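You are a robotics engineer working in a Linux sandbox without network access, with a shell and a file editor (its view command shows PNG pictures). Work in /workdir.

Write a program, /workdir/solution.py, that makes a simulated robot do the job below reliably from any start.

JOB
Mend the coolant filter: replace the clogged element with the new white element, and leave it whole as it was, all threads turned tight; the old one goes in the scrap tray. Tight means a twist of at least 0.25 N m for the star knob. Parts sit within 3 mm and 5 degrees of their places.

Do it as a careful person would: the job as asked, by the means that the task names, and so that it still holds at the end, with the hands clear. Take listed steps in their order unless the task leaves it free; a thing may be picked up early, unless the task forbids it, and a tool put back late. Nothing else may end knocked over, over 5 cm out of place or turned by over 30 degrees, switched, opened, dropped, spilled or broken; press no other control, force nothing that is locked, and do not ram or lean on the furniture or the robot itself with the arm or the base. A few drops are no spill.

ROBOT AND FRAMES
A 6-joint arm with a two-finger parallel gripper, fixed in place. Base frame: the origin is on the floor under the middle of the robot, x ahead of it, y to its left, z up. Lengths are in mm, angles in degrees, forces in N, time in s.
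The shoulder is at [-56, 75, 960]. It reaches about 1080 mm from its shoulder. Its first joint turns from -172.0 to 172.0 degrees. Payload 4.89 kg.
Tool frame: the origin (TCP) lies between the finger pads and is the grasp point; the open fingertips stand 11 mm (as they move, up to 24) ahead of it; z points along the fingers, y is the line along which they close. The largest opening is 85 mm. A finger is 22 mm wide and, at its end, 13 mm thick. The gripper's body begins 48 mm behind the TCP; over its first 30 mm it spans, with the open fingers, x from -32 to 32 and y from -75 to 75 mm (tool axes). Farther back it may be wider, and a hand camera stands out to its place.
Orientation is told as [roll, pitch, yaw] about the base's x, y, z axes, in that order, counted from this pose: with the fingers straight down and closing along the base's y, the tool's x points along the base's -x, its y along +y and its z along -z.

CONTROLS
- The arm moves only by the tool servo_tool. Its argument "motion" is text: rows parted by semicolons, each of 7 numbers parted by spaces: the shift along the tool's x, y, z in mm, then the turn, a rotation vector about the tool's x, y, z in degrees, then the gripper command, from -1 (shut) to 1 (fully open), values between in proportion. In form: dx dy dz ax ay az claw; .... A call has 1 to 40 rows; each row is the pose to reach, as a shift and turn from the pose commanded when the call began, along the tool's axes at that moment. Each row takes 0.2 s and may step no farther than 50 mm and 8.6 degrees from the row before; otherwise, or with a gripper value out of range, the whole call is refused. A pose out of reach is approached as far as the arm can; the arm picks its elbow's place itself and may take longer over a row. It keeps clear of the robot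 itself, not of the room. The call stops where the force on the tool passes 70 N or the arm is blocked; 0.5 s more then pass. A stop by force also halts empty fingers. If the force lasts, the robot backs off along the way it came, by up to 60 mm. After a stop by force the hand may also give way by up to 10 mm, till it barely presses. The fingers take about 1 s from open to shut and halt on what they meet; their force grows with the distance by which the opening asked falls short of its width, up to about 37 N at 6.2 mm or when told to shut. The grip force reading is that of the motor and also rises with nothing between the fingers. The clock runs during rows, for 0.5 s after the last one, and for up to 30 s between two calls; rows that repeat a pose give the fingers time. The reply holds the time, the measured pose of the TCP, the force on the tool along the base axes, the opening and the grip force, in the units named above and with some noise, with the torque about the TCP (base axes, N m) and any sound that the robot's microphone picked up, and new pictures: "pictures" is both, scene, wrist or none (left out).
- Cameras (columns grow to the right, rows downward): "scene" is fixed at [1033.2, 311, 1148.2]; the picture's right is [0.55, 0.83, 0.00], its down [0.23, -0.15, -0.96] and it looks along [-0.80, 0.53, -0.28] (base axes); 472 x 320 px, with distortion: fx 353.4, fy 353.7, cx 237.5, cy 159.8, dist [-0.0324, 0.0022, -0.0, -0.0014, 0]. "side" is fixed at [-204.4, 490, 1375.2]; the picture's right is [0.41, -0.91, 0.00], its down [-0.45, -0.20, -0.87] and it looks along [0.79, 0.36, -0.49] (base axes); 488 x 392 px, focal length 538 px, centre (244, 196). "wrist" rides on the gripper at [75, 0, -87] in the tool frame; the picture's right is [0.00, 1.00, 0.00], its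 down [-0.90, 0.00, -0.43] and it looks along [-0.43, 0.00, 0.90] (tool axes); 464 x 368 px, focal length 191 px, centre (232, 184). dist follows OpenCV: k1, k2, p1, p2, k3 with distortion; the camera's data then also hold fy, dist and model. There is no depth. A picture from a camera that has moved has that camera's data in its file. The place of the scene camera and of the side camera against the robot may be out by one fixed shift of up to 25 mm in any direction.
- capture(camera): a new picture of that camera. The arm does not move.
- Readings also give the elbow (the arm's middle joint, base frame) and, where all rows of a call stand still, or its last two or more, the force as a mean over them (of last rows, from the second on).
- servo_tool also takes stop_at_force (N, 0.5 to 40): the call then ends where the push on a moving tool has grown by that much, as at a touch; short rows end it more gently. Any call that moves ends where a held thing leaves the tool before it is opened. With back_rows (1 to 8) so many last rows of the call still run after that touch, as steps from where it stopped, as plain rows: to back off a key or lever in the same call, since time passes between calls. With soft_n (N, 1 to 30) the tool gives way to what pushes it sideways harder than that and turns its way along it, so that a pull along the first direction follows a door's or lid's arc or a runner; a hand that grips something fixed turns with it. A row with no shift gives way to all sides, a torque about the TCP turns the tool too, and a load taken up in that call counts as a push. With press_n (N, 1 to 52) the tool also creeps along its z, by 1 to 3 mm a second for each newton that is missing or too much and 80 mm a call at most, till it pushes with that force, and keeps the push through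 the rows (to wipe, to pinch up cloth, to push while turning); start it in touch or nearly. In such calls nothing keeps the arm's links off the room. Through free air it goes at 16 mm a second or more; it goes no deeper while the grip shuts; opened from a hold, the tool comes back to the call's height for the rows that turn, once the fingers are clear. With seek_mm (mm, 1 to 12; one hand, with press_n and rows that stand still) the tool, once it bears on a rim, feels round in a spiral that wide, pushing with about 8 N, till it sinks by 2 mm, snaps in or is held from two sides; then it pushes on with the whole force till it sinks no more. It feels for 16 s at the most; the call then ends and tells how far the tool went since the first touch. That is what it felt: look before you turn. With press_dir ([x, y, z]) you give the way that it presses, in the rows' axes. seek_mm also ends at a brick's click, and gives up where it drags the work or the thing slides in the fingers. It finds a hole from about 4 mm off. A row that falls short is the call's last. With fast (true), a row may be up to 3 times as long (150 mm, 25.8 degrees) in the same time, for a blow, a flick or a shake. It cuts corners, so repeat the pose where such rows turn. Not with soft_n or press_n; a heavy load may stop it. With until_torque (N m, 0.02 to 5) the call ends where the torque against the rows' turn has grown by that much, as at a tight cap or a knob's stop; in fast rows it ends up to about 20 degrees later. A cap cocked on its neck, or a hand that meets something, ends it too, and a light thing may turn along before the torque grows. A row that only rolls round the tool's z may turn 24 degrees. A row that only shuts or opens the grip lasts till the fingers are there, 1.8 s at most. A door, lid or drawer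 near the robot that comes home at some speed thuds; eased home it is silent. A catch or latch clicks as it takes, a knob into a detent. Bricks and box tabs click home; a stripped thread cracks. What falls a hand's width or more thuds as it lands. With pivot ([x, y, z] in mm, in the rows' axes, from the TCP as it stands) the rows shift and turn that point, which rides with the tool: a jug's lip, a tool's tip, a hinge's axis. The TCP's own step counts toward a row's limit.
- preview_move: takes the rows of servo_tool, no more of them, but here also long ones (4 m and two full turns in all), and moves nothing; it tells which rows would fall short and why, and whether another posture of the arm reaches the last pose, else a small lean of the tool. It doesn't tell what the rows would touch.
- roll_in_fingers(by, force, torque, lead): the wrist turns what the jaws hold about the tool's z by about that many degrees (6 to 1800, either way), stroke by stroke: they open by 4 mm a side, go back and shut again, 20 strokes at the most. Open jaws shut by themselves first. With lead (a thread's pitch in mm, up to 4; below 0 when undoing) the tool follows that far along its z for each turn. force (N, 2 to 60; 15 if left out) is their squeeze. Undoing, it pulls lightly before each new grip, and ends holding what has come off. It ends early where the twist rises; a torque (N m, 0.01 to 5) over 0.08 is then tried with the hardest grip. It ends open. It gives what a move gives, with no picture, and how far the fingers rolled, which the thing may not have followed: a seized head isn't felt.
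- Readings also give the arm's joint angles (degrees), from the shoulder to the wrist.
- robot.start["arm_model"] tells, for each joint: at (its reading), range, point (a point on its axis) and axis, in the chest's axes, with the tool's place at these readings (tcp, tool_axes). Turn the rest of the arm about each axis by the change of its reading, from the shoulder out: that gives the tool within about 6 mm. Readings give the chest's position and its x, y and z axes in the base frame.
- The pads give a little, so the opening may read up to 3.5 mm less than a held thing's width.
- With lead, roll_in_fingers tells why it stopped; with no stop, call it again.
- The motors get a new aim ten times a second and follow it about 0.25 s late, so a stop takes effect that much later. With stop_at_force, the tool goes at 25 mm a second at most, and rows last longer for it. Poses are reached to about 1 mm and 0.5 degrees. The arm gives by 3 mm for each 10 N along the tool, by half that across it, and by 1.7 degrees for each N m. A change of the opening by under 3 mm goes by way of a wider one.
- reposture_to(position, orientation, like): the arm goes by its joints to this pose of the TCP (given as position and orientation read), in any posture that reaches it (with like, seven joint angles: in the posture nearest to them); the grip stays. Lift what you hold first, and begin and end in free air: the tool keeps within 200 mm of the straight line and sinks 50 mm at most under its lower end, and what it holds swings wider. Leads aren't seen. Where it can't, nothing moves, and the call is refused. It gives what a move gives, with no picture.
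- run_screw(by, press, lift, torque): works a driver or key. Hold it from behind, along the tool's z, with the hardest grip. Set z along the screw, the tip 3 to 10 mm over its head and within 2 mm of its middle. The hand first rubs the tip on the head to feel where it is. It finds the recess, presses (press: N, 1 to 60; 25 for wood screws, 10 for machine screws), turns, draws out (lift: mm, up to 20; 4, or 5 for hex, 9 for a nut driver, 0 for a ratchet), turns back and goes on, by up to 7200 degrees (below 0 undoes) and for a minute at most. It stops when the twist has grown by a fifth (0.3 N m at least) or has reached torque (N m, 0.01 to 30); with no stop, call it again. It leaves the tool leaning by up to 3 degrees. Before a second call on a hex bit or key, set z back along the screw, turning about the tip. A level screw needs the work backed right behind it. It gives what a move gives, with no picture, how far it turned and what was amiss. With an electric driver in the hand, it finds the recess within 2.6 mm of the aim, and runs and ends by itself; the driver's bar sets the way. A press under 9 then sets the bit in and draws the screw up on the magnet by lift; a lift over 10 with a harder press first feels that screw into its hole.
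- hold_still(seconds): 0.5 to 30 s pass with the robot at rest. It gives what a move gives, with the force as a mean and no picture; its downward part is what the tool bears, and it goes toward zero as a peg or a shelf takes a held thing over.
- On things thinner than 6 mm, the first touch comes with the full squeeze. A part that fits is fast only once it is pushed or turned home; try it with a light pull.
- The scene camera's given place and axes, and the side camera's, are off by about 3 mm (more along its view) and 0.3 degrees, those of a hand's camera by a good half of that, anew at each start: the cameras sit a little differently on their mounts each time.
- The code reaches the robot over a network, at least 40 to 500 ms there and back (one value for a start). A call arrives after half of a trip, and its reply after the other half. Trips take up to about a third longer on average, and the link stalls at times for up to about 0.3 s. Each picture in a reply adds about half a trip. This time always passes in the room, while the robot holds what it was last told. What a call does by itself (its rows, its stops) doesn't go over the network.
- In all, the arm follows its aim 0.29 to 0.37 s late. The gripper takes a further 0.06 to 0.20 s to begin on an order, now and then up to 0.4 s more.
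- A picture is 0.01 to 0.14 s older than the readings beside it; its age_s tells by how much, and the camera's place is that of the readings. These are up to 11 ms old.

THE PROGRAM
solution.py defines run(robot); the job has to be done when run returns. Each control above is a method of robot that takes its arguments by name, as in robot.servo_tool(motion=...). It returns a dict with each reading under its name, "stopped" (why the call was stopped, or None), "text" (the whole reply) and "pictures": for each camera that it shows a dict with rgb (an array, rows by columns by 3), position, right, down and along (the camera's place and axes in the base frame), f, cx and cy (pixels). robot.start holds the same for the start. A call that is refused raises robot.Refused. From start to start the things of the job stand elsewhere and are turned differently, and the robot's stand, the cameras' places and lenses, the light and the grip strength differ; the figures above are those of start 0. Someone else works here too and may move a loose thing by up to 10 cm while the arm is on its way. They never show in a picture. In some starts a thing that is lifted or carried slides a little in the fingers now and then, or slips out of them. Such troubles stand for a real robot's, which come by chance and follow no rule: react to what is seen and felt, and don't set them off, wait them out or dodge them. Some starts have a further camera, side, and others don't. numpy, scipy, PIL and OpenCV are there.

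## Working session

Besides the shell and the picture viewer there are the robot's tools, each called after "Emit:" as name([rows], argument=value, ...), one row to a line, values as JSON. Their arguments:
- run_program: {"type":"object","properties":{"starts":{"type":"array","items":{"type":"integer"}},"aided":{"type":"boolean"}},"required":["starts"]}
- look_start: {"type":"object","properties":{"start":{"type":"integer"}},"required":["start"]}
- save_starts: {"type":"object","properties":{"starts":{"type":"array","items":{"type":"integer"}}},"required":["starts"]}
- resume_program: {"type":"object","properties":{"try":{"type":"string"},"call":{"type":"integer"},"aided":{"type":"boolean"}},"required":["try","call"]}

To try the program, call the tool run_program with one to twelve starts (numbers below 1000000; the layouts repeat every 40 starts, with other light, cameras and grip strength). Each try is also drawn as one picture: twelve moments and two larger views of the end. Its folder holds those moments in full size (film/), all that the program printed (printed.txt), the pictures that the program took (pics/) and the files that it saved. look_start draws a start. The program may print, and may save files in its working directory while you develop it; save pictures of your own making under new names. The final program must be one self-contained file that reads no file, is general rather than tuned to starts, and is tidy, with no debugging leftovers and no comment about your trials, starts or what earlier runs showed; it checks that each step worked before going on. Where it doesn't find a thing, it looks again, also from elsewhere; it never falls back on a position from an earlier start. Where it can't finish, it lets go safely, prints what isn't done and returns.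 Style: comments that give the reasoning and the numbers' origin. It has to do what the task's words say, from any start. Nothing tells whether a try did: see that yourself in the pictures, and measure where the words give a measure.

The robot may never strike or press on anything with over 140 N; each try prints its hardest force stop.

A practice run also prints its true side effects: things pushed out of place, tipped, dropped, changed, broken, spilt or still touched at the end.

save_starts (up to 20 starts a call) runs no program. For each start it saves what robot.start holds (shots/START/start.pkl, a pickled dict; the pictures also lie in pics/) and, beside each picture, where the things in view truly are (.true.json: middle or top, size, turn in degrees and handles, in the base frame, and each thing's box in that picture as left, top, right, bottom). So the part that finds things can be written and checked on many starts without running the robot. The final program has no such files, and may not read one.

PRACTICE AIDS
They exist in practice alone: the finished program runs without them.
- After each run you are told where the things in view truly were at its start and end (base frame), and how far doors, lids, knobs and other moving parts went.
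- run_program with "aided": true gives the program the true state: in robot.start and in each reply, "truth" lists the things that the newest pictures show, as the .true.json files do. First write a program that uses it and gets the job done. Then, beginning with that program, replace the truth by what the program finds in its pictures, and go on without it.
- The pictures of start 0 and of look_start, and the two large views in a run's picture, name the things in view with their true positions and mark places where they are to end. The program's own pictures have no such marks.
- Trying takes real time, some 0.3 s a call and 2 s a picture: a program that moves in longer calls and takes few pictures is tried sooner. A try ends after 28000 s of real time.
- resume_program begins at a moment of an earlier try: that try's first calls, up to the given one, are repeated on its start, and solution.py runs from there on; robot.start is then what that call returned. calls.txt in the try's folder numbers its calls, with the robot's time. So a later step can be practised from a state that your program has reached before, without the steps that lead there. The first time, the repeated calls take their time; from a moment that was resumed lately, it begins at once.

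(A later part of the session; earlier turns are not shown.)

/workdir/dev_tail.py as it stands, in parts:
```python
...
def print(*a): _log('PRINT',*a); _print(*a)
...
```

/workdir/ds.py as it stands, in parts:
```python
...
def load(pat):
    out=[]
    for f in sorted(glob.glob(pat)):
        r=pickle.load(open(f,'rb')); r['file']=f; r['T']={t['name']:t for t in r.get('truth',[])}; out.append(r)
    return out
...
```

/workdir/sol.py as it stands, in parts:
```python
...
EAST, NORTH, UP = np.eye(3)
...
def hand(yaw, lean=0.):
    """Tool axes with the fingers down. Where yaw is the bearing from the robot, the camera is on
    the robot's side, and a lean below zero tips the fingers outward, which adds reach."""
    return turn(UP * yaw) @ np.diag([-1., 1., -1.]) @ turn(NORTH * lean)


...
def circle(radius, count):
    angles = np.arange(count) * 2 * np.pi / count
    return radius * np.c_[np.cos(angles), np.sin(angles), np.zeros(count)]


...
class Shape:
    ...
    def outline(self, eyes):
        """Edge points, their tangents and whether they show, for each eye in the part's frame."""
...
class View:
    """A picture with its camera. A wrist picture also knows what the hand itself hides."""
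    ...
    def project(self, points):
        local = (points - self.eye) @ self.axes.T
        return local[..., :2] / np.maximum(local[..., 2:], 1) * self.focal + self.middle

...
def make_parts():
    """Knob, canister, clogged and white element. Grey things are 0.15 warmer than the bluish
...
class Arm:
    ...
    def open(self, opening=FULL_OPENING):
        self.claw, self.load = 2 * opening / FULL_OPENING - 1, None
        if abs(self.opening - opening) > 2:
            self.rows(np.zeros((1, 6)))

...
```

```bash
cd /workdir && sed -n 330,660p sol.py
```

```text
        if 'passed its limit' in stopped or 'blocked' in stopped:
            raise Mishap('the hand ran into something')
        return reply

    def move(self, tcp, tool=None, step=40., touch=None):
        """Go straight to a pose; with touch, stop at that force. True if it stopped early."""
        tool = self.tool if tool is None else tool
        joints = self.solve(tcp, tool)
        if joints is None:
            raise Mishap('a pose is out of reach')
        # Swing the way round that keeps the last joint within its range.
        swing = wrap(yaw_of(tool) - yaw_of(self.tool))
        change = joints - self.joints
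        swing += 360 * round((change[0] - change[6] - swing) / 360)
        tip = rotation_vector((turn(UP * swing) @ self.tool).T @ tool)
        count = int(max(np.linalg.norm(tcp - self.tcp) / step, (abs(swing) + np.linalg.norm(tip)) / 8.3)) + 1
        way = [(self.tcp + (tcp - self.tcp) * share, turn(UP * swing * share) @ self.tool @ turn(tip * share))
               for share in np.arange(count + 1) / count]
        options = {} if touch is None else {'stop_at_force': touch}
        for first in range(0, count, 20):   # 20 rows turn under 180 degrees, as rotation vectors must
            (origin, axes), *poses = way[first:first + 21]
            if self.rows([np.r_[(p - origin) @ axes, rotation_vector(axes.T @ r)] for p, r in poses],
                         **options)['stopped']:
                return True
        return False

    def roll(self, angle, lead=0., **options):
        """Turn about the tool's z (clockwise from above), along a thread of that lead."""
        count = int(abs(angle) / 24.01) + 1
        angles = angle * np.arange(1, count + 1) / count
        return bool(self.rows([(0, 0, lead * a / 360, 0, 0, a) for a in angles], **options)['stopped'])

    def seek(self):
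        """Feel for the hole, pressing straight down even where the hand leans."""
        self.rows(np.zeros((3, 6)), press_n=8, seek_mm=4, press_dir=[float(v) for v in -UP @ self.tool])

    def open(self, opening=FULL_OPENING):
        self.claw, self.load = 2 * opening / FULL_OPENING - 1, None
        if abs(self.opening - opening) > 2:
            self.rows(np.zeros((1, 6)))

    def shut(self, width):
        self.claw = -1.
        self.rows(np.zeros((1, 6)))
        if not -4 < self.opening - width < 6:   # the pads give; the knob is 4 mm wider over its tips
            raise Mishap(f'the fingers shut to {self.opening:.0f} mm, not {width:.0f} mm')
        self.load = width

    def look(self):
        """A wrist picture; the still row lets the arm settle, as pictures lag the readings."""
        return View(self.rows(np.zeros((1, 6)), pictures='wrist')['pictures']['wrist'], self)


# ---------------------------------------------------------------- the bench and what is on it

class Scene:
    """What the wrist pictures have told so far."""
    REACH, CELL = 400, 5    # of the map of bare bench round the filter

    def __init__(self):
        self.parts = make_parts()
        self.bench = USUAL_BENCH
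        self.axis = None        # where the rod's line meets the bench
        self.tint = None        # of the bench
        self.tray, self.tray_yaw = None, 0.
        self.cells = self.bare = None

    def settle(self, axis):
        self.axis, self.bench = axis, axis[2]
        self.cells = square(axis, self.REACH, self.CELL)
        self.bare = np.zeros(self.cells.shape[:2], bool)

    def map_bench(self, view):
        """Note which cells show the bench's own colour; a newer look overrules an older one."""
        plain = (abs(view.tint - self.tint) < [0.1, 0.06, 0.5]).all(-1) & ~view.glare
        seen = view.sample(view.clear, self.cells) > 0.99
        self.bare[seen] = view.sample(plain, self.cells)[seen] > 0.6

    def room(self, points, ignoring=None):
        """Distance from each point to the nearest cell that is not known to be bare."""
        bare = self.bare if ignoring is None else self.bare | (apart(self.cells, ignoring) < 32)
        distance = self.CELL * cv2.distanceTransform(np.pad(np.uint8(bare), 1), cv2.DIST_L2, 5)[1:-1, 1:-1]
        index = np.rint((points - self.cells[0, 0])[..., :2] / self.CELL).astype(int).clip(0, len(bare) - 1)
        return distance[index[..., 1], index[..., 0]]

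    def in_tray(self, point):
        return self.tray is not None and (
            abs((point - self.tray) @ turn(UP * self.tray_yaw))[:2] < TRAY_SIZE / 2 - 8).all()

    def find_tray(self, view, near, reach=200, cell=4):
        """Fit the rim's rectangle to the red that shows; what the hand hides counts neither way."""
        points = square(at_height(near, self.bench + TRAY_RIM), reach, cell)
        evidence = view.sample(view.clear * (2 * view.red - 1), points)
        best = 0.25     # at least this share of the tray must show
        for yaw in range(0, 180, 6):
            beyond = (abs(square(0, 112, cell) @ turn(UP * yaw))[..., :2] - TRAY_SIZE / 2).max(-1)
            kernel = np.where(beyond < 0, 1., -1. * (beyond < 20)) / (beyond < 0).sum()
            score = cv2.filter2D(evidence, -1, kernel, borderType=cv2.BORDER_CONSTANT)
            if score.max() > best:
                best = score.max()
                self.tray, self.tray_yaw = points.reshape(-1, 3)[score.argmax()] - UP * TRAY_RIM, yaw
        return best > 0.25

    def _best(self, view, part, tops, ways):
        """The best upright pose near these tops, refined along two ways: (match, top, spin)."""
        ring = tops[:, None] + circle(12, 8)
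        tint = np.median(view.sample(view.tint, ring), axis=1) - self.tint
        tops = tops[(view.sample(view.clear, ring).min(1) > 0.9)
                    & (tint > part.tints[0]).all(1) & (tint < part.tints[1]).all(1)]
        best = 0., None, 0.
        if not len(tops):
            return best
        spins = np.arange(0., 60., 12.) if part.shape.lobes else np.zeros(1)
        scores = np.array([np.concatenate([view.match(part.shape, batch, turn(UP * spin), coarse=True)
                                           for batch in np.array_split(tops, len(tops) // 1000 + 1)])
                           for spin in spins])
        for _ in range(3):
            spin, index = np.unravel_index(scores.argmax(), scores.shape)
            if scores[spin, index] < 0.1:
                break
            x = np.array([0., 0., spins[spin]])
            for coarse, size in ((True, 1.5), (False, 0.5)):
                x, score = climb(lambda x: view.match(part.shape, tops[index][None] + x[:2] @ ways,
                                                      turn(UP * x[2] * len(spins[1:2])), coarse)[0],
                                 x, size * np.array([1, 1, 2]))
            if score > best[0]:
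                best = score, tops[index] + x[:2] @ ways, x[2]
            scores[:, np.linalg.norm(tops - tops[index], axis=1) < 12] = 0
        return best

    def find_level(self, view, part, near, reach):
        """Look for the part with its top at the height of near; None if it isn't there."""
        tops = square(near, reach, 3).reshape(-1, 3)
        score, top, spin = max((self._best(view, part, batch, np.array([EAST, NORTH]))
                                for batch in np.array_split(tops, len(tops) // 30000 + 1)),
                               key=lambda found: found[0])
        return (top, spin) if score > part.least_match else None

    def find(self, view, part, near, reach):
        """Look for the part on the rod and on the bench within reach of near, and note its place."""
        options = []
        if apart(near, self.axis) < reach + 5:
            heights = np.arange(part.seat - 4, ROD_TOP + part.height + 3, 2)
            sideways = unit(np.cross(view.eye - self.axis, UP))
            score, top, spin = self._best(view, part, self.axis + heights[:, None] * UP, np.array([UP, sideways]))
            if top is not None and apart(top, self.axis) < 3 and top[2] > self.bench + part.seat - 10:
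                options.append((score, top, spin, True))
        floor = TRAY_FLOOR * self.in_tray(near)
        tops = square(at_height(near, self.bench + floor + part.height), reach, 3).reshape(-1, 3)
        tops = tops[apart(tops, self.axis) > BLOCK_RADIUS - 10]
        if len(tops):
            options.append((*self._best(view, part, tops, np.array([EAST, NORTH])), False))
        options = [option for option in options if option[0] > part.least_match]
        if options:
            _, part.top, part.spin, part.on_rod = max(options, key=lambda option: option[0])
        return bool(options)

    def clearance(self, part, tcp, tool, opening):
        """The least gap between the hand and everything but this part. The hand is taken as balls
        round its fingertips, knuckles, body and the two boxes at its wrist."""
        half = opening / 2
        balls = np.array([(0, side * (half + out), z, radius) for side in (-1, 1) for out, z, radius in
                          ((6, 12, 12), (10, -10, 13), (15, -35, 18), (8, -62, 26))]
                         + [(0, 0, -85, 36), (50, 0, -100, 24), (82, 0, -97, 28), (-48, 0, -115, 30)])
        middles, radii = tcp + balls[:, :3] @ tool.T, balls[:, 3]
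        columns = [(other.top, other.shape.radius + 2) for other in self.parts
                   if other is not part and other.top is not None]
        if apart(tcp, self.axis) > 30:
            columns.append((self.axis + UP * ROD_TOP, 6))
        gaps = [(apart(middles, top) - radius, middles[:, 2] - top[2]) for top, radius in columns
                if apart(tcp, top) > 10]
        gaps.append((self.room(middles, ignoring=tcp), middles[:, 2] - self.bench - LOW_THINGS))
        beside, above = np.moveaxis(gaps, 1, 0)
        outside = np.hypot(beside.clip(0), above.clip(0)) + np.maximum(beside, above).clip(None, 0)
        return (outside - radii).min()

    def parking_place(self, part, foot, near):
        """Bare bench with room for the hand, not far from near, and close enough to the robot's
        foot that upright fingers still reach it should someone move the part by 10 cm."""
        others = [self.axis] + [other.top for other in self.parts if other is not part and other.top is not None]
        spacing = np.min([apart(self.cells, other) for other in others], axis=0)
        room = self.room(self.cells)
        merit = (room.clip(0, 65) + 0.5 * spacing.clip(0, 130) - 0.1 * apart(self.cells, near)
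                 - 0.3 * (apart(self.cells, foot) - 780).clip(0))
        merit[(room < part.width / 2 + 15) | (spacing < 75) | (apart(self.cells, foot) > 870)] = -np.inf
        if not np.isfinite(merit.max()):
            raise Mishap('no bare bench was seen')
        return self.cells.reshape(-1, 3)[merit.argmax()]


# ---------------------------------------------------------------- the job

class Job:
    def __init__(self, robot):
        self.robot = robot
        self.arm = Arm(robot)
        self.scene = Scene()
        self.knob, self.canister, self.clogged, self.white = self.scene.parts
        self.held = None        # the part in the fingers, with its top and its axes in the tool frame
        self.held_top = self.held_frame = None
        self.tight = False

    # ---- getting about

    def rise(self, z):
        """Straight up to height z, or as high as the arm reaches there."""
        arm = self.arm
        for height in np.arange(z, arm.tcp[2] + 4, -15):
            if arm.reaches(at_height(arm.tcp, height), arm.tool):
                arm.move(at_height(arm.tcp, height), step=20)
                return

    def travel(self, tcp, tool):
        """Take the empty hand to a pose by a way that passes over everything on the bench."""
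        arm, level = self.arm, self.scene.bench + TRAVEL
        self.rise(level)
        if tcp[2] < level:
            arm.move(at_height(tcp, level), tool)
        arm.move(tcp, tool)

    def look_at(self, point, distance, swing=0., lean=0.):
        """Look at a point from that far, 15 degrees off the tool's z, where no finger hides it."""
        yaw = self.arm.bearing(point) + swing
        for extra in (0, -8, 8, -16, 16, -24, 24, -32, 32):
            tool = hand(yaw, lean + extra)
            tcp = point - tool @ (CAMERA + distance * turn(NORTH * -15) @ UP)
            if tcp[2] > self.scene.bench + TRAVEL - 10 and self.arm.reaches(tcp, tool):
                if distance > 250:
                    self.rise(self.scene.bench + TRAVEL)
                self.arm.move(tcp, tool)
                return self.arm.look()
        raise Mishap('no pose gives that view')

    def posture(self, part, top, depth, leans, goals=(), yaws=None):
        """Tool axes for gripping or setting down a part with its top there: in reach, also at
        carrying height and over the goals, and otherwise with the most room round the hand."""
        arm, scene = self.arm, self.scene
        tcp, bearing = top - UP * depth, arm.bearing(top)
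        carrying = scene.bench + CARRY + part.height - depth
        yaws = bearing + np.arange(-150, 151, 15) if yaws is None else yaws

        def cost(option):
            room = scene.clearance(part, tcp, hand(*option), part.opening)
            return 0.04 * abs(wrap(option[0] - bearing)) + 0.4 * abs(option[1]) - min(room, 20) - 3 * min(room, 5)

        for lean in leans[:]:
            if not all(arm.reaches(at_height(goal, carrying), hand(arm.bearing(goal), lean)) for goal in goals):
                leans = leans[1:] or leans
        for option in sorted(((yaw, lean) for yaw in yaws for lean in leans), key=cost):
            if all(arm.reaches(at_height(tcp, z), hand(*option)) for z in (carrying, tcp[2])):
                return hand(*option)
        raise Mishap(f'the {part.name} is out of reach')

    # ---- finding things

    def leads(self):
        """Places worth a look: big red patches, as the scrap tray stands beside the filter; after
        those, a ring round the robot."""
        arm = self.arm
        pictures = self.robot.start['pictures'].values()
        patches = [patch for picture in pictures for patch in View(picture).red_patches(USUAL_BENCH + 15)]
        for area, place in sorted(patches, key=lambda patch: -patch[0])[:4]:
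            if area > 2500 and apart(place, arm.foot) < 1200:   # a seventh of the tray
                yield place
        first = arm.bearing(arm.tcp)
        for swing in (0, 35, 70, 35, 0, -35, -70, -105):
            yield at_height(arm.foot, USUAL_BENCH) + turn(UP * (first + swing)) @ EAST * 800

    def find_filter(self):
        arm, scene, knob = self.arm, self.scene, self.knob
        for lead in self.leads():
            try:
                # From 12 cm short of the lead, which also keeps the hand off the machines there.
                view = self.look_at(lead - 120 * unit((lead - arm.foot) * FLAT), 430)
                if not scene.find_tray(view, lead, reach=400):
                    continue
                scene.tint = view.usual_tint(square(scene.tray, 110, 4))
                found = scene.find_level(view, knob, scene.tray + UP * knob.seat, 320)
                if found:
                    scene.tint = view.usual_tint(square(found[0] - UP * knob.seat, 200, 5))
                    return self.measure_filter(*found)
            except Mishap as mishap:
                print(f'Looking for the filter: {mishap}.')
        raise Stuck('the filter was not found')

    def measure_filter(self, top, spin):
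        """Sight the knob from all round. The lines of sight must meet, which gives both the rod's
        axis and how far the camera sits off its given place."""
        arm, scene, knob = self.arm, self.scene, self.knob
        equations, values = [0.1 * np.eye(3, 6, 3)], [np.zeros(3)]    # sights 0.2 mm, mount 2 mm
        for swing, lean, distance in ((0, 0, 200), (120, 0, 150), (60, 18, 155), (-30, -22, 150),
                                      (-75, 18, 155), (-120, -22, 150)):
            view = self.look_at(top, distance, swing, lean)
            found = scene.find_level(view, knob, top, 24)
            if found:
                top, spin = found
                sight = unit(top - view.eye)
                across = np.eye(3) - np.outer(sight, sight)
                equations.append(np.hstack([across, -across @ view.tool]))
                values.append(across @ view.eye)
        matrix, values = np.vstack(equations), np.concatenate(values)
        solution = np.linalg.lstsq(matrix, values, rcond=None)[0]
        if len(equations) < 5 or abs(matrix @ solution - values).max() > 1.5:
            raise Mishap('the sightings of the knob do not agree')
        knob.top, knob.spin, arm.mount = solution[:3], spin, solution[3:]
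        scene.settle(knob.top - UP * knob.seat)
        for part in (self.canister, self.clogged):
            part.top = scene.axis + UP * part.seat

    def survey(self, point, swing=0.):
        """Look over the bench round a point, and note anything that has been moved."""
        scene = self.scene
        view = self.look_at(at_height(point, scene.bench), 440, swing)
        scene.map_bench(view)
        scene.find_tray(view, scene.tray)
        for part in scene.parts:
            if not part.on_rod and part.top is not None and not scene.find(view, part, part.top, 9):
                scene.find(view, part, part.top, 130)
        return view

    def locate(self, part):
        """Find a part: near where it last was, then from other sides, then all over the bench."""
        scene = self.scene
        last = scene.axis if part.top is None else part.top
        ring = circle(180, 4) @ turn(UP * (self.arm.bearing(scene.axis) + 45))
        for point, swing, reach in ([(last, 0, 130), (last, 0, 250), (last, 90, 250), (last, -90, 250)]
                                    + [(scene.axis + offset, 0, 250) for offset in ring]):
            try:
                if scene.find(self.survey(point, swing), part, point, reach):
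                    return
            except Mishap as mishap:
```

```bash
cd /workdir && sed -n 660,960p sol.py; cat dev_tail.py
```

```text
            except Mishap as mishap:
                print(f'Looking for the {part.name}: {mishap}.')
        raise Stuck(f'the {part.name} was not found standing anywhere')

    def seated(self, part):
        """Whether the part is home on the rod, by a close and slanting look at its top."""
        arm, scene = self.arm, self.scene
        if not part.on_rod:
            return False
        hover = at_height(scene.axis, max(part.top[2] + HOVER, scene.bench + ROD_TOP + 20))
        if np.linalg.norm(arm.tcp - hover) > 15:
            self.travel(hover, hand(arm.bearing(scene.axis)))
        return (scene.find(arm.look(), part, scene.axis, 0) and part.on_rod
                and abs(part.top[2] - scene.bench - part.seat) < 2.8)   # what is asked is 3 mm

    # ---- gripping and carrying

    def grip(self, part, goals):
        arm, scene = self.arm, self.scene
        yaws, leans = None, [0, -8, -16, -24, -32]
        if part is self.knob:   # across two flats; on the rod, with room to turn it loose
            yaws = part.spin + np.arange(0, 360, 60)
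            if part.on_rod:
                start = arm.bearing(part.top) - STROKE / 2
                yaws, leans = [start + wrap(part.spin - start, 60)], [0]
        tool = self.posture(part, part.top, part.depth, leans, goals, yaws)
        arm.open(part.opening)
        self.travel(part.top + UP * HOVER, tool)
        expected, spin, view = part.top, part.spin, arm.look()
        if not scene.find(view, part, expected, 9) or apart(part.top, expected) > 8:
            scene.find(view, part, expected, 130)
            raise Mishap('it is no longer where it was')
        if part is self.knob:
            tool = turn(UP * wrap(part.spin - spin, 60)) @ tool
        if part.on_rod:
            part.top = at_height(scene.axis, part.top[2])
        if arm.move(part.top - UP * part.depth, tool, touch=6):
            raise Mishap('the open hand touched something')
        arm.shut(part.width)
        # Shutting centres the part between the pads, but not along them.
        self.held, self.held_top = part, (part.top - arm.tcp) @ arm.tool * [1, 0, 1]
        self.held_frame = arm.tool.T @ turn(UP * part.spin)

    def check_hold(self):
        """Measure how the part now sits in the fingers. Under its weight it slides along its own
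        axis; a shift across it or a tilt is believed only if that fits the picture clearly better."""
        part, view = self.held, self.arm.look()

        def poses(x):
            slide, shift, tilt = np.atleast_2d(x).T[..., None]
            return (self.held_top - slide * self.held_frame[:, 2] + shift * EAST,
                    turn(tilt * NORTH) @ self.held_frame)

        def score(x, coarse=False):
            tops, frames = poses(x)
            return view.match(part.shape, view.tcp + tops @ view.tool.T, view.tool @ frames, coarse)

        slides = np.outer(np.arange(-25, 40, 0.5), [1, 0, 0])
        x = slides[score(slides).argmax()]
        trials = np.mgrid[-12:36:2, -10:11:2, -30:31:4].reshape(3, -1).T
        skewed, match = climb(lambda x: score(x)[0], trials[score(trials, True).argmax()], [1., 1., 2.])
        if match > 1.5 * score(x)[0]:
            x = skewed
        if abs(x).max() > 2.5 and score(x)[0] > 0.25:   # less is within what the fit can tell
            (self.held_top,), (self.held_frame,) = poses(x)
        part.top = view.tcp + view.tool @ self.held_top
        view.hide(part.shape, part.top, view.tool @ self.held_frame)
        return view

    def held_lean(self):
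        """The lean of the hand at which the held part is upright."""
        x, _, z = self.held_frame[:, 2]
        return np.degrees(np.arctan2(x, -z))

    def place_top(self, top, tool=None, **options):
        """Move the held part's top to a point."""
        tool = self.arm.tool if tool is None else tool
        try:
            return self.arm.move(top - tool @ self.held_top, tool, **options)
        finally:
            self.held.top = self.arm.tcp + self.arm.tool @ self.held_top

    def lift(self):
        self.rise(self.scene.bench + CARRY + self.held.height - (self.arm.tool @ self.held_top)[2])
        self.check_hold()
        if self.held.top[2] < self.scene.bench + CARRY + self.held.height - 8:     # it slid
            self.rise(self.scene.bench + CARRY + self.held.height - (self.arm.tool @ self.held_top)[2])

    def carry(self, foot, yaws=None):
        """Bring the held part, upright, over a point where its foot is to go, and look down."""
        part, lean = self.held, self.held_lean()
        depth = (hand(0, lean) @ self.held_top)[2]
        tool = self.posture(part, foot + UP * part.height, depth, [lean], yaws=yaws)
        self.place_top(at_height(foot, self.scene.bench + CARRY + part.height), tool)
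        return self.check_hold()

    def release(self):
        part, self.held = self.held, None
        self.arm.open(part.opening)
        self.rise(max(part.top[2] + HOVER, self.arm.tcp[2] + 20))

    def set_down(self, foot):
        """Lower the held part onto a point until it is felt to stand, and let go."""
        part = self.held
        top = foot + UP * part.height
        if not self.place_top(top - UP * 8, touch=4):
            raise Mishap('nothing was felt under it')
        self.check_hold()
        if part.top[2] > top[2] + 9:
            raise Mishap('something is in its way')
        part.on_rod = False
        self.release()

    # ---- what is done with a held part

    def park(self):
        scene, part = self.scene, self.held
        foot = scene.parking_place(part, self.arm.foot, scene.axis)
        scene.map_bench(self.carry(foot))
        if scene.room(foot) < part.width / 2 + 10:     # something has been put there meanwhile
            foot = scene.parking_place(part, self.arm.foot, foot)
            self.carry(foot)
        self.place_top(foot + UP * (part.height + 60), step=25)
        self.set_down(foot)

    def scrap(self):
        scene, part = self.scene, self.held
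        for _ in range(3):
            aim = scene.tray
            scene.find_tray(self.carry(aim), aim)
            if apart(scene.tray, aim) < 15:
                self.place_top(aim + UP * (part.height + TRAY_RIM + 30), step=25)
                if scene.find_tray(self.check_hold(), aim) and apart(scene.tray, aim) < 15:
                    return self.set_down(aim + UP * TRAY_FLOOR)
                self.lift()
        raise Mishap('the tray was not under it')

    def thread_on_rod(self, stop):
        """Lower the held part over the rod until its top is at the height stop, feeling for the
        hole where it bears on the rod's tip or on the seat's rim."""
        scene, part = self.scene, self.held
        self.place_top(scene.axis + UP * (ROD_TOP + part.height + 8), step=15, touch=6)
        line = scene.axis
        for _ in range(4):
            self.place_top(at_height(line, scene.bench + stop - 5), touch=6)
            self.check_hold()
            part.on_rod = True
            if part.top[2] < scene.bench + stop + 2:
                return
            self.arm.seek()
            part.top = line = self.arm.tcp + self.arm.tool @ self.held_top
            if part.top[2] < scene.bench + stop + 2:
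                return
        raise Mishap('it does not go down over the rod')

    def fit(self):
        self.carry(self.scene.axis + UP * (self.held.seat - self.held.height))
        self.thread_on_rod(self.held.seat)
        self.release()

    # ---- the knob's thread

    def regrip_knob(self, sense, z):
        """Swing the open hand back for another stroke (sense +1 tightens, -1 loosens)."""
        arm, axis = self.arm, self.scene.axis
        arm.open(self.knob.opening)
        swing = wrap(yaw_of(arm.tool) - arm.bearing(axis))
        arm.roll(60 * round((swing - sense * STROKE / 2) / 60))
        if np.linalg.norm(arm.tcp - at_height(axis, z)) > 1.8:     # more than the arm's own play
            arm.move(at_height(axis, z), hand(yaw_of(arm.tool)))
        arm.shut(self.knob.width)

    def knob_is_loose(self):
        """Pull lightly. The arm gives 1.5 mm under the 5 N, so only a far longer rise counts."""
        start = self.arm.tcp[2]
        pull = [(0, 0, -rise, 0, 0, 0) for rise in np.arange(1.5, 9.1, 1.5)]
        return not self.arm.rows(pull, stop_at_force=5)['stopped'] and self.arm.tcp[2] > start + 6

    def unscrew(self):
        arm, self.tight = self.arm, False
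        z = self.knob.top[2] - self.knob.depth
        for _ in range(16):     # 13 mm of thread, more than the rod stands out of the canister
            arm.roll(-STROKE, PITCH)
            if self.knob_is_loose():
                # Turning about the rod has also centred the knob along the pads.
                self.held_top = (at_height(self.scene.axis, arm.tcp[2] + self.knob.depth) - arm.tcp) @ arm.tool
                return
            z += PITCH * STROKE / 360
            self.regrip_knob(-1, z)
        self.release()
        raise Stuck('the knob does not come off')

    def screw_on(self):
        arm, scene, knob = self.arm, self.scene, self.knob
        if abs(self.held_lean()) > 3:
            raise Mishap('it is not square in the fingers')
        self.carry(scene.axis + UP * ROD_TOP, yaws=[arm.bearing(scene.axis) + STROKE / 2])
        self.thread_on_rod(knob.seat + 7)   # where its thread begins to bear
        z, self.held, stops = knob.top[2] - knob.depth, None, 0
        for stroke in range(16):
            push = {'press_n': 4} if stroke == 0 else {}    # helps the thread to catch
            # The stop comes late by about 0.15 N m, so the knob ends near 0.45 N m.
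            stops += arm.roll(STROKE, PITCH, until_torque=0.3, **push)
            self.tight = stops > 0 and arm.twist > TIGHT
            if self.tight or stops > 2:
                break
            z = max(z - PITCH * STROKE / 360, scene.bench + knob.seat - knob.depth)
            self.regrip_knob(1, z)
        self.held, knob.top = knob, at_height(scene.axis, z + knob.depth)
        self.release()

    # ---- the steps

    def recover(self):
        """After a mishap: park what is still held, or else open the hand and draw it away."""
        arm = self.arm
        if self.held and arm.load:
            try:
                self.lift()
                return self.park()
            except Mishap as mishap:
                print(f'Setting the {self.held.name} aside: {mishap}.')
            if arm.load:
                self.place_top(at_height(self.held.top, self.scene.bench + self.held.height - 8), touch=4)
                self.release()
        self.held = None
        if arm.claw < 0:
            arm.open(max(arm.opening + 12, self.knob.opening) if arm.opening < 70 else FULL_OPENING)
        self.rise(self.scene.bench + TRAVEL)

    def bring(self, part, put, arrived, goals):
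        """Handle a part until a look shows that it has arrived."""
        for _ in range(ATTEMPTS):
            try:
                self.locate(part)
                if arrived(part):
                    return
                self.grip(part, goals())
                if part is self.knob and part.on_rod:
                    self.unscrew()
                self.lift()
                put()
                if self.scene.find(self.arm.look(), part, part.top, 12) and arrived(part):
                    return
            except Mishap as mishap:
                print(f'The {part.name}: {mishap}; looking again.')
                self.recover()
        raise Stuck(f'{ATTEMPTS} attempts with the {part.name} failed')

    def steps(self):
        scene = self.scene

        def aside(part):
            return not part.on_rod

        def scrapped(part):
            return not part.on_rod and scene.in_tray(part.top)

        def fastened(part):
            return self.tight and self.seated(part)

        def filter_only():
            return [scene.axis]

        def tray_and_beyond():      # the tray is loose, so it may get farther away
            return [scene.tray + 50 * unit((scene.tray - self.arm.foot) * FLAT)]

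        return [('find the filter', self.find_filter),
                ('find the white element', lambda: self.locate(self.white)),
                ('take off the knob', lambda: self.bring(self.knob, self.park, aside, list)),
                ('take off the canister', lambda: self.bring(self.canister, self.park, aside, list)),
                ('scrap the clogged element',
                 lambda: self.bring(self.clogged, self.scrap, scrapped, tray_and_beyond)),
                ('fit the white element', lambda: self.bring(self.white, self.fit, self.seated, filter_only)),
                ('fit the canister', lambda: self.bring(self.canister, self.fit, self.seated, filter_only)),
                ('tighten the knob', lambda: self.bring(self.knob, self.screw_on, fastened, filter_only))]


def run(robot):
    job = Job(robot)
    steps = job.steps()
    try:
        while steps:
            steps[0][1]()
            steps.pop(0)
        print('The filter is mended.')
    except (Stuck, Mishap, robot.Refused) as reason:
        print(f'Stopped, as {reason}. Not done: {", ".join(name for name, _ in steps)}.')
    try:
        job.recover()
    except (Mishap, robot.Refused) as reason:
        print(f'The hand could not be drawn away: {reason}.')


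# ======== development wrapper
import pickle, time, traceback
def _log(*a):
    with open('log.txt','a') as f: f.write(' '.join(map(str,a))+'\n')
_print=print
def print(*a): _log('PRINT',*a); _print(*a)
np.set_printoptions(suppress=True,precision=1,linewidth=200)
class _Proxy:
    def __init__(s,r): s.r=r; s.start=r.start; s.Refused=r.Refused; s.n=0; s.k=0; s.job=None; pickle.dump(r.start,open('start.pkl','wb'))
    def __getattr__(s,name):
        def call(**kw):
            st=[f.name for f in traceback.extract_stack()[:-1] if f.name not in ('run','<lambda>','<module>','rows','w','bring','_run')]
            st=st[-3:]
            r=getattr(s.r,name)(**kw); s.n+=1
            extra=[l for l in r['text'].split('\n') if not l.startswith(('chest','elbow','joint','time','position','orient','contact_f','moment','grip_w','finger_f','mean f','taken'))]
            _log(s.n,'/'.join(st),r.get('time'),r.get('position'),r.get('orientation'),'F',r.get('mean force',r.get('contact_force')),'Mz',r.get('moment',[0,0,0])[2],'w',r.get('grip_width'),str(extra)[:110] if extra else '')
            if r.get('pictures'):
                d={k:v for k,v in r.items()}; d['state']={k:v for k,v in r.items() if k not in ('pictures','truth')}; j=s.job
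                d['job']=dict(mount=j.arm.mount,axis=j.scene.axis,tint=j.scene.tint,tray=j.scene.tray,held=j.held and j.held.name,held_top=j.held_top,held_frame=j.held_frame)
                pickle.dump(d,open(f'{s.n:03d}_{st[-2] if len(st)>1 else ""}.pkl','wb'))
                if 'truth' in r: _log('   TRUTH',[(t['name'][:8],t.get('centre'),t.get('tilt')) for t in r['truth'] if t['name'] in ('star knob','filter canister','white element','clogged element','scrap tray')])
            return r
        return call
def _wrap(cls,name,post):
    f=getattr(cls,name)
    def w(self,*a,**k):
        t=time.process_time(); r=f(self,*a,**k); _log('   >',name,post(self,r,*a,**k),'cpu %.1f'%(time.process_time()-t)); return r
    setattr(cls,name,w)
_wrap(Scene,'find',lambda s,r,v,p,n,re:(p.name,r,re,p.top,round(p.spin,1),p.on_rod,round(float(v.match(p.shape,p.top[None],turn(UP*p.spin))[0]),2) if r else None))
_wrap(Scene,'find_tray',lambda s,r,*a,**k:(r,s.tray,s.tray_yaw))
_wrap(Scene,'parking_place',lambda s,r,*a,**k:(r,s.room(r)))
_wrap(Job,'measure_filter',lambda s,r,*a:(s.scene.axis,s.arm.mount,s.scene.tint*100))
_wrap(Job,'check_hold',lambda s,r:(s.held.name,s.held_top,round(s.held_lean(),1),s.held.top))
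_wrap(Job,'posture',lambda s,r,p,top,depth,*a,**k:(p.name,round(wrap(yaw_of(r)-s.arm.bearing(top))),round(np.degrees(np.arccos(min(1,-r[2,2])))),'room',round(s.scene.clearance(p,top-UP*depth,r,p.opening),1)))
_init=Job.__init__
def _i(self,robot): _init(self,robot); robot.job=self
Job.__init__=_i
_run=run
def run(robot):
    try: _run(_Proxy(robot))
    except Exception: _log(traceback.format_exc()); raise
```

```bash
cd /workdir && ls runs | tail -30; for d in runs/014_start*; do echo == $d; grep -E "PRINT|Error|heard" $d/log.txt | cut -c1-220; done; ls runs/014_start0 | head -80
```

```text
011_start16
011_start18
011_start23
011_start24
011_start26
011_start3
011_start34
011_start38
011_start5
011_start7
012_start0
012_start13
012_start16
012_start18
012_start23
012_start24
012_start26
012_start3
012_start34
012_start38
012_start5
012_start7
013_start1
013_start3
014_start0
014_start23
014_start3
014_start38
014_start5
014_start7
== runs/014_start0
PRINT The filter is mended.
== runs/014_start23
ValueError: cannot convert float NaN to integer
== runs/014_start3
PRINT The filter is mended.
== runs/014_start38
ValueError: cannot convert float NaN to integer
== runs/014_start5
PRINT The filter is mended.
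== runs/014_start7
ValueError: cannot convert float NaN to integer
002_look_at.pkl
004_look_at.pkl
006_look_at.pkl
008_look_at.pkl
010_look_at.pkl
012_look_at.pkl
014_look_at.pkl
016_look_at.pkl
018_look_at.pkl
022_grip.pkl
070_check_hold.pkl
072_check_hold.pkl
075_check_hold.pkl
078__run_code.pkl
081_look_at.pkl
085_grip.pkl
089_check_hold.pkl
091_check_hold.pkl
094_check_hold.pkl
097__run_code.pkl
100_look_at.pkl
104_grip.pkl
108_check_hold.pkl
110_check_hold.pkl
112_check_hold.pkl
114_check_hold.pkl
117__run_code.pkl
120_look_at.pkl
123_grip.pkl
127_check_hold.pkl
129_check_hold.pkl
132_check_hold.pkl
135_check_hold.pkl
138__run_code.pkl
141_look_at.pkl
144_seated.pkl
147_look_at.pkl
151_grip.pkl
155_check_hold.pkl
157_check_hold.pkl
160_check_hold.pkl
164__run_code.pkl
165_seated.pkl
168_look_at.pkl
172_grip.pkl
176_check_hold.pkl
178_check_hold.pkl
181_check_hold.pkl
219__run_code.pkl
220_seated.pkl
calls.txt
film
film.png
log.txt
pics
printed.txt
solution.py
start.pkl
```

```bash
cd /workdir && for d in runs/014_start0 runs/014_start3 runs/014_start5; do echo == $d; grep -n "screw_on" $d/log.txt | tail -8 | cut -c1-250;  tail -8 $d/log.txt | cut -c1-250; done; cat runs/014_start0/printed.txt
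```

```text
== runs/014_start0
343:210 screw_on/regrip_knob/roll 455.4 [379.4, 745.4, 902.9] [0.0, -0.1, -173.0] F [-0.5, 0.2, 0.5] Mz 0.02 w 60.5 
344:211 screw_on/regrip_knob/shut 457.1 [379.6, 745.0, 903.1] [-0.1, 0.1, -173.0] F [0.36, -0.03, 0.32] Mz -0.01 w 38.2 
345:212 _run_code/screw_on/roll 459.9 [380.2, 744.5, 902.4] [-0.1, 0.0, -53.1] F [4.1, -4.4, 2.4] Mz 0.05 w 38.2 
346:213 screw_on/regrip_knob/open 462.0 [380.3, 744.4, 902.3] [-0.1, 0.0, -53.4] F [0.04, -0.08, 0.25] Mz -0.01 w 60.4 
347:214 screw_on/regrip_knob/roll 464.9 [379.3, 744.7, 900.6] [-0.2, 0.0, -173.3] F [0.5, -0.5, -0.3] Mz 0.01 w 60.4 
348:215 screw_on/regrip_knob/shut 466.6 [379.3, 744.9, 900.7] [-0.3, 0.0, -173.2] F [-0.12, 0.67, 0.21] Mz 0.03 w 37.8 
349:216 _run_code/screw_on/roll 467.9 [379.6, 745.1, 900.6] [-0.2, 0.0, 151.1] F [1.0, -0.5, 0.1] Mz -0.44 w 37.8 ['stopped in row 4: the torque grew by the amount asked; the commanded pose is now the measured one']
350:217 screw_on/release/open 469.8 [379.7, 745.1, 900.6] [-0.1, 0.0, 152.5] F [0.26, -0.03, -0.16] Mz 0.01 w 60.3 
219 _run_module_as_main/_run_code/look 472.1 [380.0, 744.1, 937.1] [-0.1, 0.0, 153.5] F [0.37, -0.27, 0.0] Mz -0.01 w 60.3 
   TRUTH [('white el', [381.0, 746.0, 822.0], 0), ('filter c', [379.0, 745.0, 827.0], 0), ('star kno', [380.0, 745.0, 887.0], 0), ('clogged ', [539.0, 755.0, 780.0], 0), ('scrap tr', [550.0, 755.0, 755.0], 0)]
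   > find ('star knob', True, 12, array([379.7, 745.6, 898.9]), np.float64(32.6), True, 0.53) cpu 0.1
220 fastened/seated/look 473.4 [380.0, 744.1, 937.1] [-0.1, 0.0, 153.5] F [0.06, -0.09, -0.02] Mz 0.0 w 60.3 
   TRUTH [('white el', [381.0, 746.0, 822.0], 0), ('filter c', [379.0, 745.0, 827.0], 0), ('star kno', [380.0, 745.0, 887.0], 0), ('clogged ', [539.0, 755.0, 780.0], 0), ('scrap tr', [550.0, 755.0, 755.0], 0)]
   > find ('star knob', True, 0, array([379.6, 745.5, 898.9]), np.float64(32.7), True, 0.53) cpu 0.1
PRINT The filter is mended.
221 recover/rise/move 474.8 [379.6, 745.0, 944.2] [-0.1, 0.0, 153.5] F [0.0, 0.3, 0.3] Mz 0.0 w 60.3 
== runs/014_start3
331:202 screw_on/regrip_knob/roll 435.0 [695.4, -378.5, 902.4] [0.1, 0.0, 89.2] F [0.0, 0.4, -0.1] Mz 0.0 w 60.4 
332:203 screw_on/regrip_knob/shut 436.7 [695.1, -378.8, 902.6] [0.1, 0.1, 89.1] F [0.22, -0.07, 0.07] Mz -0.01 w 37.7 
333:204 _run_code/screw_on/roll 439.6 [694.2, -380.4, 901.5] [0.1, 0.0, -150.9] F [1.3, -4.6, -0.5] Mz -0.01 w 37.7 
334:205 screw_on/regrip_knob/open 441.5 [694.2, -380.4, 901.6] [0.1, 0.0, -151.2] F [-0.03, -0.1, -0.16] Mz -0.01 w 60.2 
335:206 screw_on/regrip_knob/roll 444.4 [694.7, -378.6, 900.9] [0.2, 0.1, 89.1] F [0.9, 0.2, -0.6] Mz 0.03 w 60.2 
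336:207 screw_on/regrip_knob/shut 446.0 [694.9, -378.5, 901.1] [0.1, 0.1, 89.1] F [0.29, 0.08, 0.24] Mz 0.02 w 37.8 
337:208 _run_code/screw_on/roll 447.4 [695.7, -378.7, 901.0] [0.0, 0.1, 53.3] F [0.6, -1.5, 0.2] Mz -0.48 w 37.8 ['stopped in row 4: the torque grew by the amount asked; the commanded pose is now the measured one']
338:209 screw_on/release/open 448.9 [695.7, -378.7, 901.1] [0.1, 0.1, 56.0] F [-0.01, -0.13, -0.22] Mz -0.02 w 61.1 
211 _run_module_as_main/_run_code/look 451.2 [695.3, -377.9, 936.5] [0.1, 0.1, 56.0] F [0.07, 0.0, -0.05] Mz -0.01 w 61.1 
   TRUTH [('white el', [695.0, -381.0, 822.0], 0), ('filter c', [694.0, -380.0, 827.0], 0), ('star kno', [695.0, -380.0, 887.0], 0), ('clogged ', [704.0, -541.0, 780.0], 0), ('scrap tr', [705.0, -550.0, 755.0], 0)]
   > find ('star knob', True, 12, array([ 695.5, -380.2,  899.1]), np.float64(-5.1), True, 0.57) cpu 0.1
212 fastened/seated/look 452.7 [695.3, -377.9, 936.6] [0.1, 0.1, 56.0] F [0.15, 0.07, 0.12] Mz 0.02 w 61.1 
   TRUTH [('white el', [695.0, -381.0, 822.0], 0), ('filter c', [694.0, -380.0, 827.0], 0), ('star kno', [695.0, -380.0, 887.0], 0), ('clogged ', [704.0, -541.0, 780.0], 0), ('scrap tr', [705.0, -550.0, 755.0], 0)]
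   > find ('star knob', True, 0, array([ 695.4, -380.2,  899.2]), np.float64(54.9), True, 0.58) cpu 0.1
PRINT The filter is mended.
213 recover/rise/move 454.1 [695.8, -378.9, 944.0] [0.0, 0.1, 56.0] F [-0.3, -0.2, 0.3] Mz 0.01 w 61.1 
== runs/014_start5
326:198 screw_on/regrip_knob/roll 410.3 [724.9, 187.9, 902.5] [0.1, 0.0, 136.0] F [0.2, -0.3, 0.4] Mz -0.02 w 60.3 
327:199 screw_on/regrip_knob/shut 411.8 [724.8, 187.6, 902.6] [0.2, 0.0, 135.9] F [0.08, -0.03, 0.22] Mz -0.01 w 37.9 
328:200 _run_code/screw_on/roll 414.6 [724.5, 187.6, 901.7] [0.1, 0.0, -104.3] F [1.8, -2.6, 0.4] Mz 0.04 w 37.9 
329:201 screw_on/regrip_knob/open 416.0 [724.0, 188.6, 901.6] [-0.1, 0.0, -104.2] F [0.14, -0.5, -0.27] Mz -0.01 w 60.6 
330:202 screw_on/regrip_knob/roll 418.8 [724.6, 187.7, 902.1] [0.1, -0.1, 136.0] F [-0.7, 0.4, -0.2] Mz 0.0 w 60.6 
331:203 screw_on/regrip_knob/shut 420.3 [724.6, 187.7, 902.2] [0.1, -0.1, 135.9] F [-0.13, -0.07, 0.37] Mz 0.0 w 38.1 
332:204 _run_code/screw_on/roll 422.5 [725.2, 187.5, 901.9] [0.1, -0.1, -9.9] F [0.4, 2.9, 0.2] Mz -0.43 w 38.1 ['stopped in row 8: the torque grew by the amount asked; the commanded pose is now the measured one']
333:205 screw_on/release/open 423.9 [725.2, 187.5, 901.9] [0.1, -0.1, -7.3] F [0.06, 0.37, 0.13] Mz -0.01 w 60.5 
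207 _run_module_as_main/_run_code/look 426.1 [726.1, 186.3, 936.2] [0.0, -0.1, -7.3] F [-0.03, -0.31, -0.12] Mz 0.0 w 60.5 
   TRUTH [('white el', [725.0, 189.0, 822.0], 0), ('filter c', [725.0, 188.0, 827.0], 0), ('star kno', [725.0, 188.0, 887.0], 0), ('clogged ', [843.0, 79.0, 780.0], 0), ('scrap tr', [853.0, 74.0, 755.0], 0)]
   > find ('star knob', True, 12, array([724.3, 187.6, 897.6]), np.float64(51.8), True, 0.58) cpu 0.1
208 fastened/seated/look 427.3 [726.1, 186.3, 936.3] [0.0, -0.1, -7.3] F [-0.26, 0.08, 0.09] Mz -0.01 w 60.5 
   TRUTH [('white el', [725.0, 189.0, 822.0], 0), ('filter c', [725.0, 188.0, 827.0], 0), ('star kno', [725.0, 188.0, 887.0], 0), ('clogged ', [843.0, 79.0, 780.0], 0), ('scrap tr', [853.0, 74.0, 755.0], 0)]
   > find ('star knob', True, 0, array([724.3, 187.6, 897.7]), np.float64(51.8), True, 0.6) cpu 0.1
PRINT The filter is mended.
209 recover/rise/move 428.6 [725.8, 186.6, 944.1] [0.1, -0.1, -7.3] F [0.8, 0.3, 0.4] Mz 0.01 w 60.5 
The filter is mended.
```

```bash
cd /workdir && tail -5 runs/014_start5/calls.txt | cut -c1-200; cat > solution.py <<'EOF'
import numpy as np
def run(robot):
    def go(rows, claw, **k):
        r = robot.servo_tool(motion=';'.join(' '.join(f'{v:.3f}' for v in (*row, claw)) for row in rows), **k)
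        return r
    def knob(r):
        return [{k:v for k,v in t.items() if k in('centre','turn','yaw')} for t in r.get('truth',[]) if t['name']=='star knob']
    r = robot.start
    print(r['position'], r['orientation'])
    dz = r['position'][2]-901.5
    r = go([(0,0,dz/2,0,0,0),(0,0,dz,0,0,0),(0,0,dz,0,0,0)], 0.41, pictures='wrist'); print(r['position'], knob(r))
    r = go([(0,0,0,0,0,0)], -1); print(r['grip_width'], r['moment'])
    for i in range(14):
        r = go([(0,0,0,0,0,1.5),(0,0,0,0,0,1.5),(0,0,0,0,0,1.5)], -1, pictures='wrist')
        print(i, r['orientation'], r['moment'], r['grip_width'], knob(r))
        if abs(r['moment'][2])>0.58: break
    go([(0,0,0,0,0,0)], 0.41)
    go([(0,0,-30,0,0,0)], 0.41)
EOF
```

```text
205 423.9 s servo_tool
206 425.1 s servo_tool
207 426.1 s servo_tool
208 427.3 s servo_tool
209 428.6 s servo_tool
```

Emit:
resume_program(try="014_start5", call=209, aided=true)

```text
start 5: the program ran to its end; ended at 438 s after 9 calls; force stops 0; side effects: none; picture: runs/015_start5/film.png
truly, at the start (base frame, mm): white element middle [652.0, 137.0, 776.0], turned 2.0 degrees; filter canister middle [725.0, 188.0, 827.0], turned -45.0 degrees; star knob middle [725.0, 188.0, 887.0], turned -45.0 degrees; filter scrap tray top [852.0, 74.0, 744.0], turned -45.0 degrees; green air tube middle [481.0, 455.0, 743.0]; green tube plug middle [559.0, 560.0, 747.0], turned -45.0 degrees; black air tube middle [528.0, 401.0, 743.0]; green tube plug middle [585.0, 533.0, 747.0], turned -45.0 degrees; black tube plug middle [609.0, 509.0, 747.0], turned -45.0 degrees; black tube plug middle [636.0, 482.0, 747.0], turned -45.0 degrees
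truly, at the end (base frame, mm): white element middle [724.0, 188.0, 822.0], turned 4.0 degrees; filter canister middle [725.0, 188.0, 827.0], turned -30.0 degrees; star knob middle [725.0, 188.0, 887.0], turned 157.0 degrees; clogged element middle [844.0, 79.0, 780.0], turned -55.0 degrees; filter scrap tray top [853.0, 74.0, 744.0], turned -45.0 degrees; scrap tray middle [853.0, 74.0, 755.0], turned -45.0 degrees; red-ringed collet middle [714.0, 396.0, 760.0], turned -47.0 degrees; yellow-ringed collet middle [926.0, 269.0, 760.0], turned -47.0 degrees; black air tube middle [528.0, 401.0, 743.0]; black tube plug middle [636.0, 482.0, 747.0], turned -45.0 degrees; black tube plug middle [609.0, 509.0, 747.0], turned -45.0 degrees; filter leaflet middle [1050.0, 404.0, 873.0], turned -48.0 degrees; green air tube middle [481.0, 455.0, 743.0]; green tube plug middle [585.0, 533.0, 747.0], turned -45.0 degrees; green tube plug middle [559.0, 560.0, 747.0], turned -45.0 degrees
[724.5, 187.1, 941.7] [0.1, 0.1, 102.8]
[723.7, 186.1, 900.0] [{'centre': [725.0, 188.0, 887.0], 'yaw': 162.0}]
37.9 [-0.09, 0.25, 0.03]
0 [-0.2, 0.1, 102.1] [-0.08, 0.43, 0.27] 37.5 [{'centre': [725.0, 188.0, 887.0], 'yaw': 162.0}]
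1 [-0.1, 0.2, 100.5] [-0.01, -0.2, 0.43] 38.0 [{'centre': [725.0, 188.0, 887.0], 'yaw': 161.0}]
2 [0.2, 0.2, 99.0] [-0.09, -0.7, 0.39] 38.0 [{'centre': [725.0, 188.0, 887.0], 'yaw': 160.0}]
3 [0.2, 0.3, 97.6] [-0.13, -0.63, 0.43] 38.0 [{'centre': [725.0, 188.0, 887.0], 'yaw': 159.0}]
4 [0.1, 0.4, 96.2] [-0.08, -0.17, 0.6] 38.0 [{'centre': [725.0, 188.0, 887.0], 'yaw': 158.0}]
```

```bash
cd /workdir && cat > ov.py <<'EOF'
import pickle, sys, numpy as np, cv2
import sol
from sol import *
class A: pass
def view_of(f):
    d=pickle.load(open(f,'rb')); a=A(); s=d['state']
    a.tcp=np.array(s['position'],float); a.tool=Rotation.from_euler('xyz',s['orientation'],degrees=True).as_matrix()@hand(0); a.opening=s['grip_width']; a.mount=d['job']['mount']
    return View(d['pictures']['wrist'],a), d
def draw(v,shape,top,frame,scale=4,crop=None,col=(255,0,0)):
    im=cv2.resize(np.uint8(v.rgb),None,fx=scale,fy=scale,interpolation=cv2.INTER_CUBIC)
    pts,tg,sh=shape.outline(((v.eye-top)@frame)[None])
    px=v.project(top+pts[0][sh[0]]@frame.T)
    for p in px: cv2.circle(im,tuple(int(round(x)) for x in (p+.5)*scale-.5),2,col,-1)
    c=((v.project(top[None])[0]+.5)*scale).astype(int)
    return im,c
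if __name__=='__main__':
    ims=[]
    for f in ['runs/014_start0/144_seated.pkl','runs/014_start0/138__run_code.pkl']:
        v,d=view_of(f); p=make_parts()[3]
        top=d['job']['axis']+UP*118; print(top, v.tcp, [ (t['name'],t['centre']) for t in d['truth'] if 'white' in t['name']])
        im,c=draw(v,p.shape,top,np.eye(3))
        ims.append(cv2.getRectSubPix(im,(600,700),(float(c[0]),float(c[1]+100))))
    cv2.imwrite('v/m.png',np.hstack(ims)[...,::-1])
EOF
python3 ov.py; grep -n "find ('white" runs/014_start[035]/log.txt | cut -c1-200
```

```text
[379.62487284 745.54142436 857.9425698 ] [381.5 744.3 902.3] [('white element', [381.0, 746.0, 822.0])]
[379.62487284 745.54142436 857.9425698 ] [379.8 746.9 894.4] [('white element', [381.0, 746.0, 822.0])]
runs/014_start0/log.txt:28:   > find ('white element', True, 130, array([421.5, 880.1, 811.9]), np.float64(-12.2), False, 0.48) cpu 0.5
runs/014_start0/log.txt:33:   > find ('white element', True, 9, array([421.6, 879.9, 811.9]), np.float64(-0.5), False, 0.47) cpu 0.2
runs/014_start0/log.txt:114:   > find ('white element', True, 9, array([421.2, 879.9, 811.9]), np.float64(-5.4), False, 0.51) cpu 0.3
runs/014_start0/log.txt:152:   > find ('white element', True, 9, array([420.8, 880.1, 811.9]), np.float64(-3.8), False, 0.48) cpu 0.2
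runs/014_start0/log.txt:195:   > find ('white element', True, 9, array([421.5, 880.7, 811.9]), np.float64(4.5), False, 0.53) cpu 0.2
runs/014_start0/log.txt:196:   > find ('white element', True, 130, array([421.5, 880.7, 811.9]), np.float64(-11.8), False, 0.53) cpu 0.5
runs/014_start0/log.txt:202:   > find ('white element', True, 9, array([422.1, 880.1, 811.9]), np.float64(1.9), False, 0.37) cpu 0.1
runs/014_start0/log.txt:228:   > find ('white element', False, 12, array([381. , 745.9, 857.8]), np.float64(1.9), True, None) cpu 0.3
runs/014_start0/log.txt:237:   > find ('white element', True, 130, array([380.3, 745.3, 859.6]), np.float64(1.6), True, 0.52) cpu 0.7
runs/014_start0/log.txt:242:   > find ('white element', True, 0, array([380. , 745.4, 858.3]), np.float64(-1.5), True, 0.41) cpu 0.2
runs/014_start3/log.txt:28:   > find ('white element', False, 130, None, 0.0, False, None) cpu 0.9
runs/014_start3/log.txt:33:   > find ('white element', True, 250, array([ 629.5, -241. ,  811.5]), np.float64(3.4), False, 0.54) cpu 0.9
runs/014_start3/log.txt:38:   > find ('white element', True, 9, array([ 629.8, -241. ,  811.5]), np.float64(-0.5), False, 0.53) cpu 0.2
runs/014_start3/log.txt:119:   > find ('white element', True, 9, array([ 629.6, -241.1,  811.5]), np.float64(1.3), False, 0.5) cpu 0.2
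runs/014_start3/log.txt:157:   > find ('white element', True, 9, array([ 629.6, -241.2,  811.5]), np.float64(6.0), False, 0.51) cpu 0.3
runs/014_start3/log.txt:201:   > find ('white element', True, 9, array([ 629.2, -241.2,  811.5]), np.float64(1.6), False, 0.51) cpu 0.3
runs/014_start3/log.txt:202:   > find ('white element', True, 130, array([ 629.2, -241.2,  811.5]), np.float64(-1.6), False, 0.5) cpu 0.5
runs/014_start3/log.txt:208:   > find ('white element', True, 9, array([ 628.6, -241.2,  811.5]), np.float64(2.2), False, 0.47) cpu 0.2
runs/014_start3/log.txt:229:   > find ('white element', True, 12, array([ 694.4, -380.8,  857.9]), np.float64(4.0), True, 0.39) cpu 0.2
runs/014_start3/log.txt:232:   > find ('white element', True, 0, array([ 694.4, -380.8,  858.1]), np.float64(2.5), True, 0.38) cpu 0.2
runs/014_start5/log.txt:28:   > find ('white element', True, 130, array([650.6, 139. , 811.4]), np.float64(-12.6), False, 0.61) cpu 0.6
runs/014_start5/log.txt:33:   > find ('white element', True, 9, array([650.8, 138.6, 811.4]), np.float64(9.1), False, 0.62) cpu 0.4
runs/014_start5/log.txt:112:   > find ('white element', True, 9, array([650.7, 138.4, 811.4]), np.float64(1.4), False, 0.62) cpu 0.2
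runs/014_start5/log.txt:150:   > find ('white element', True, 9, array([651.2, 138.6, 811.4]), np.float64(0.6), False, 0.64) cpu 0.2
runs/014_start5/log.txt:195:   > find ('white element', True, 9, array([650. , 137.8, 811.4]), np.float64(2.3), False, 0.56) cpu 0.3
runs/014_start5/log.txt:196:   > find ('white element', True, 130, array([650. , 137.8, 811.4]), np.float64(1.9), False, 0.57) cpu 0.6
runs/014_start5/log.txt:202:   > find ('white element', True, 9, array([650.3, 137.2, 811.4]), np.float64(2.0), False, 0.52) cpu 0.1
runs/014_start5/log.txt:223:   > find ('white element', True, 12, array([724.2, 188.7, 855.5]), np.float64(-0.8), True, 0.39) cpu 0.2
runs/014_start5/log.txt:226:   > find ('white element', True, 0, array([724.1, 188.8, 855.5]), np.float64(-0.0), True, 0.4) cpu 0.3
```

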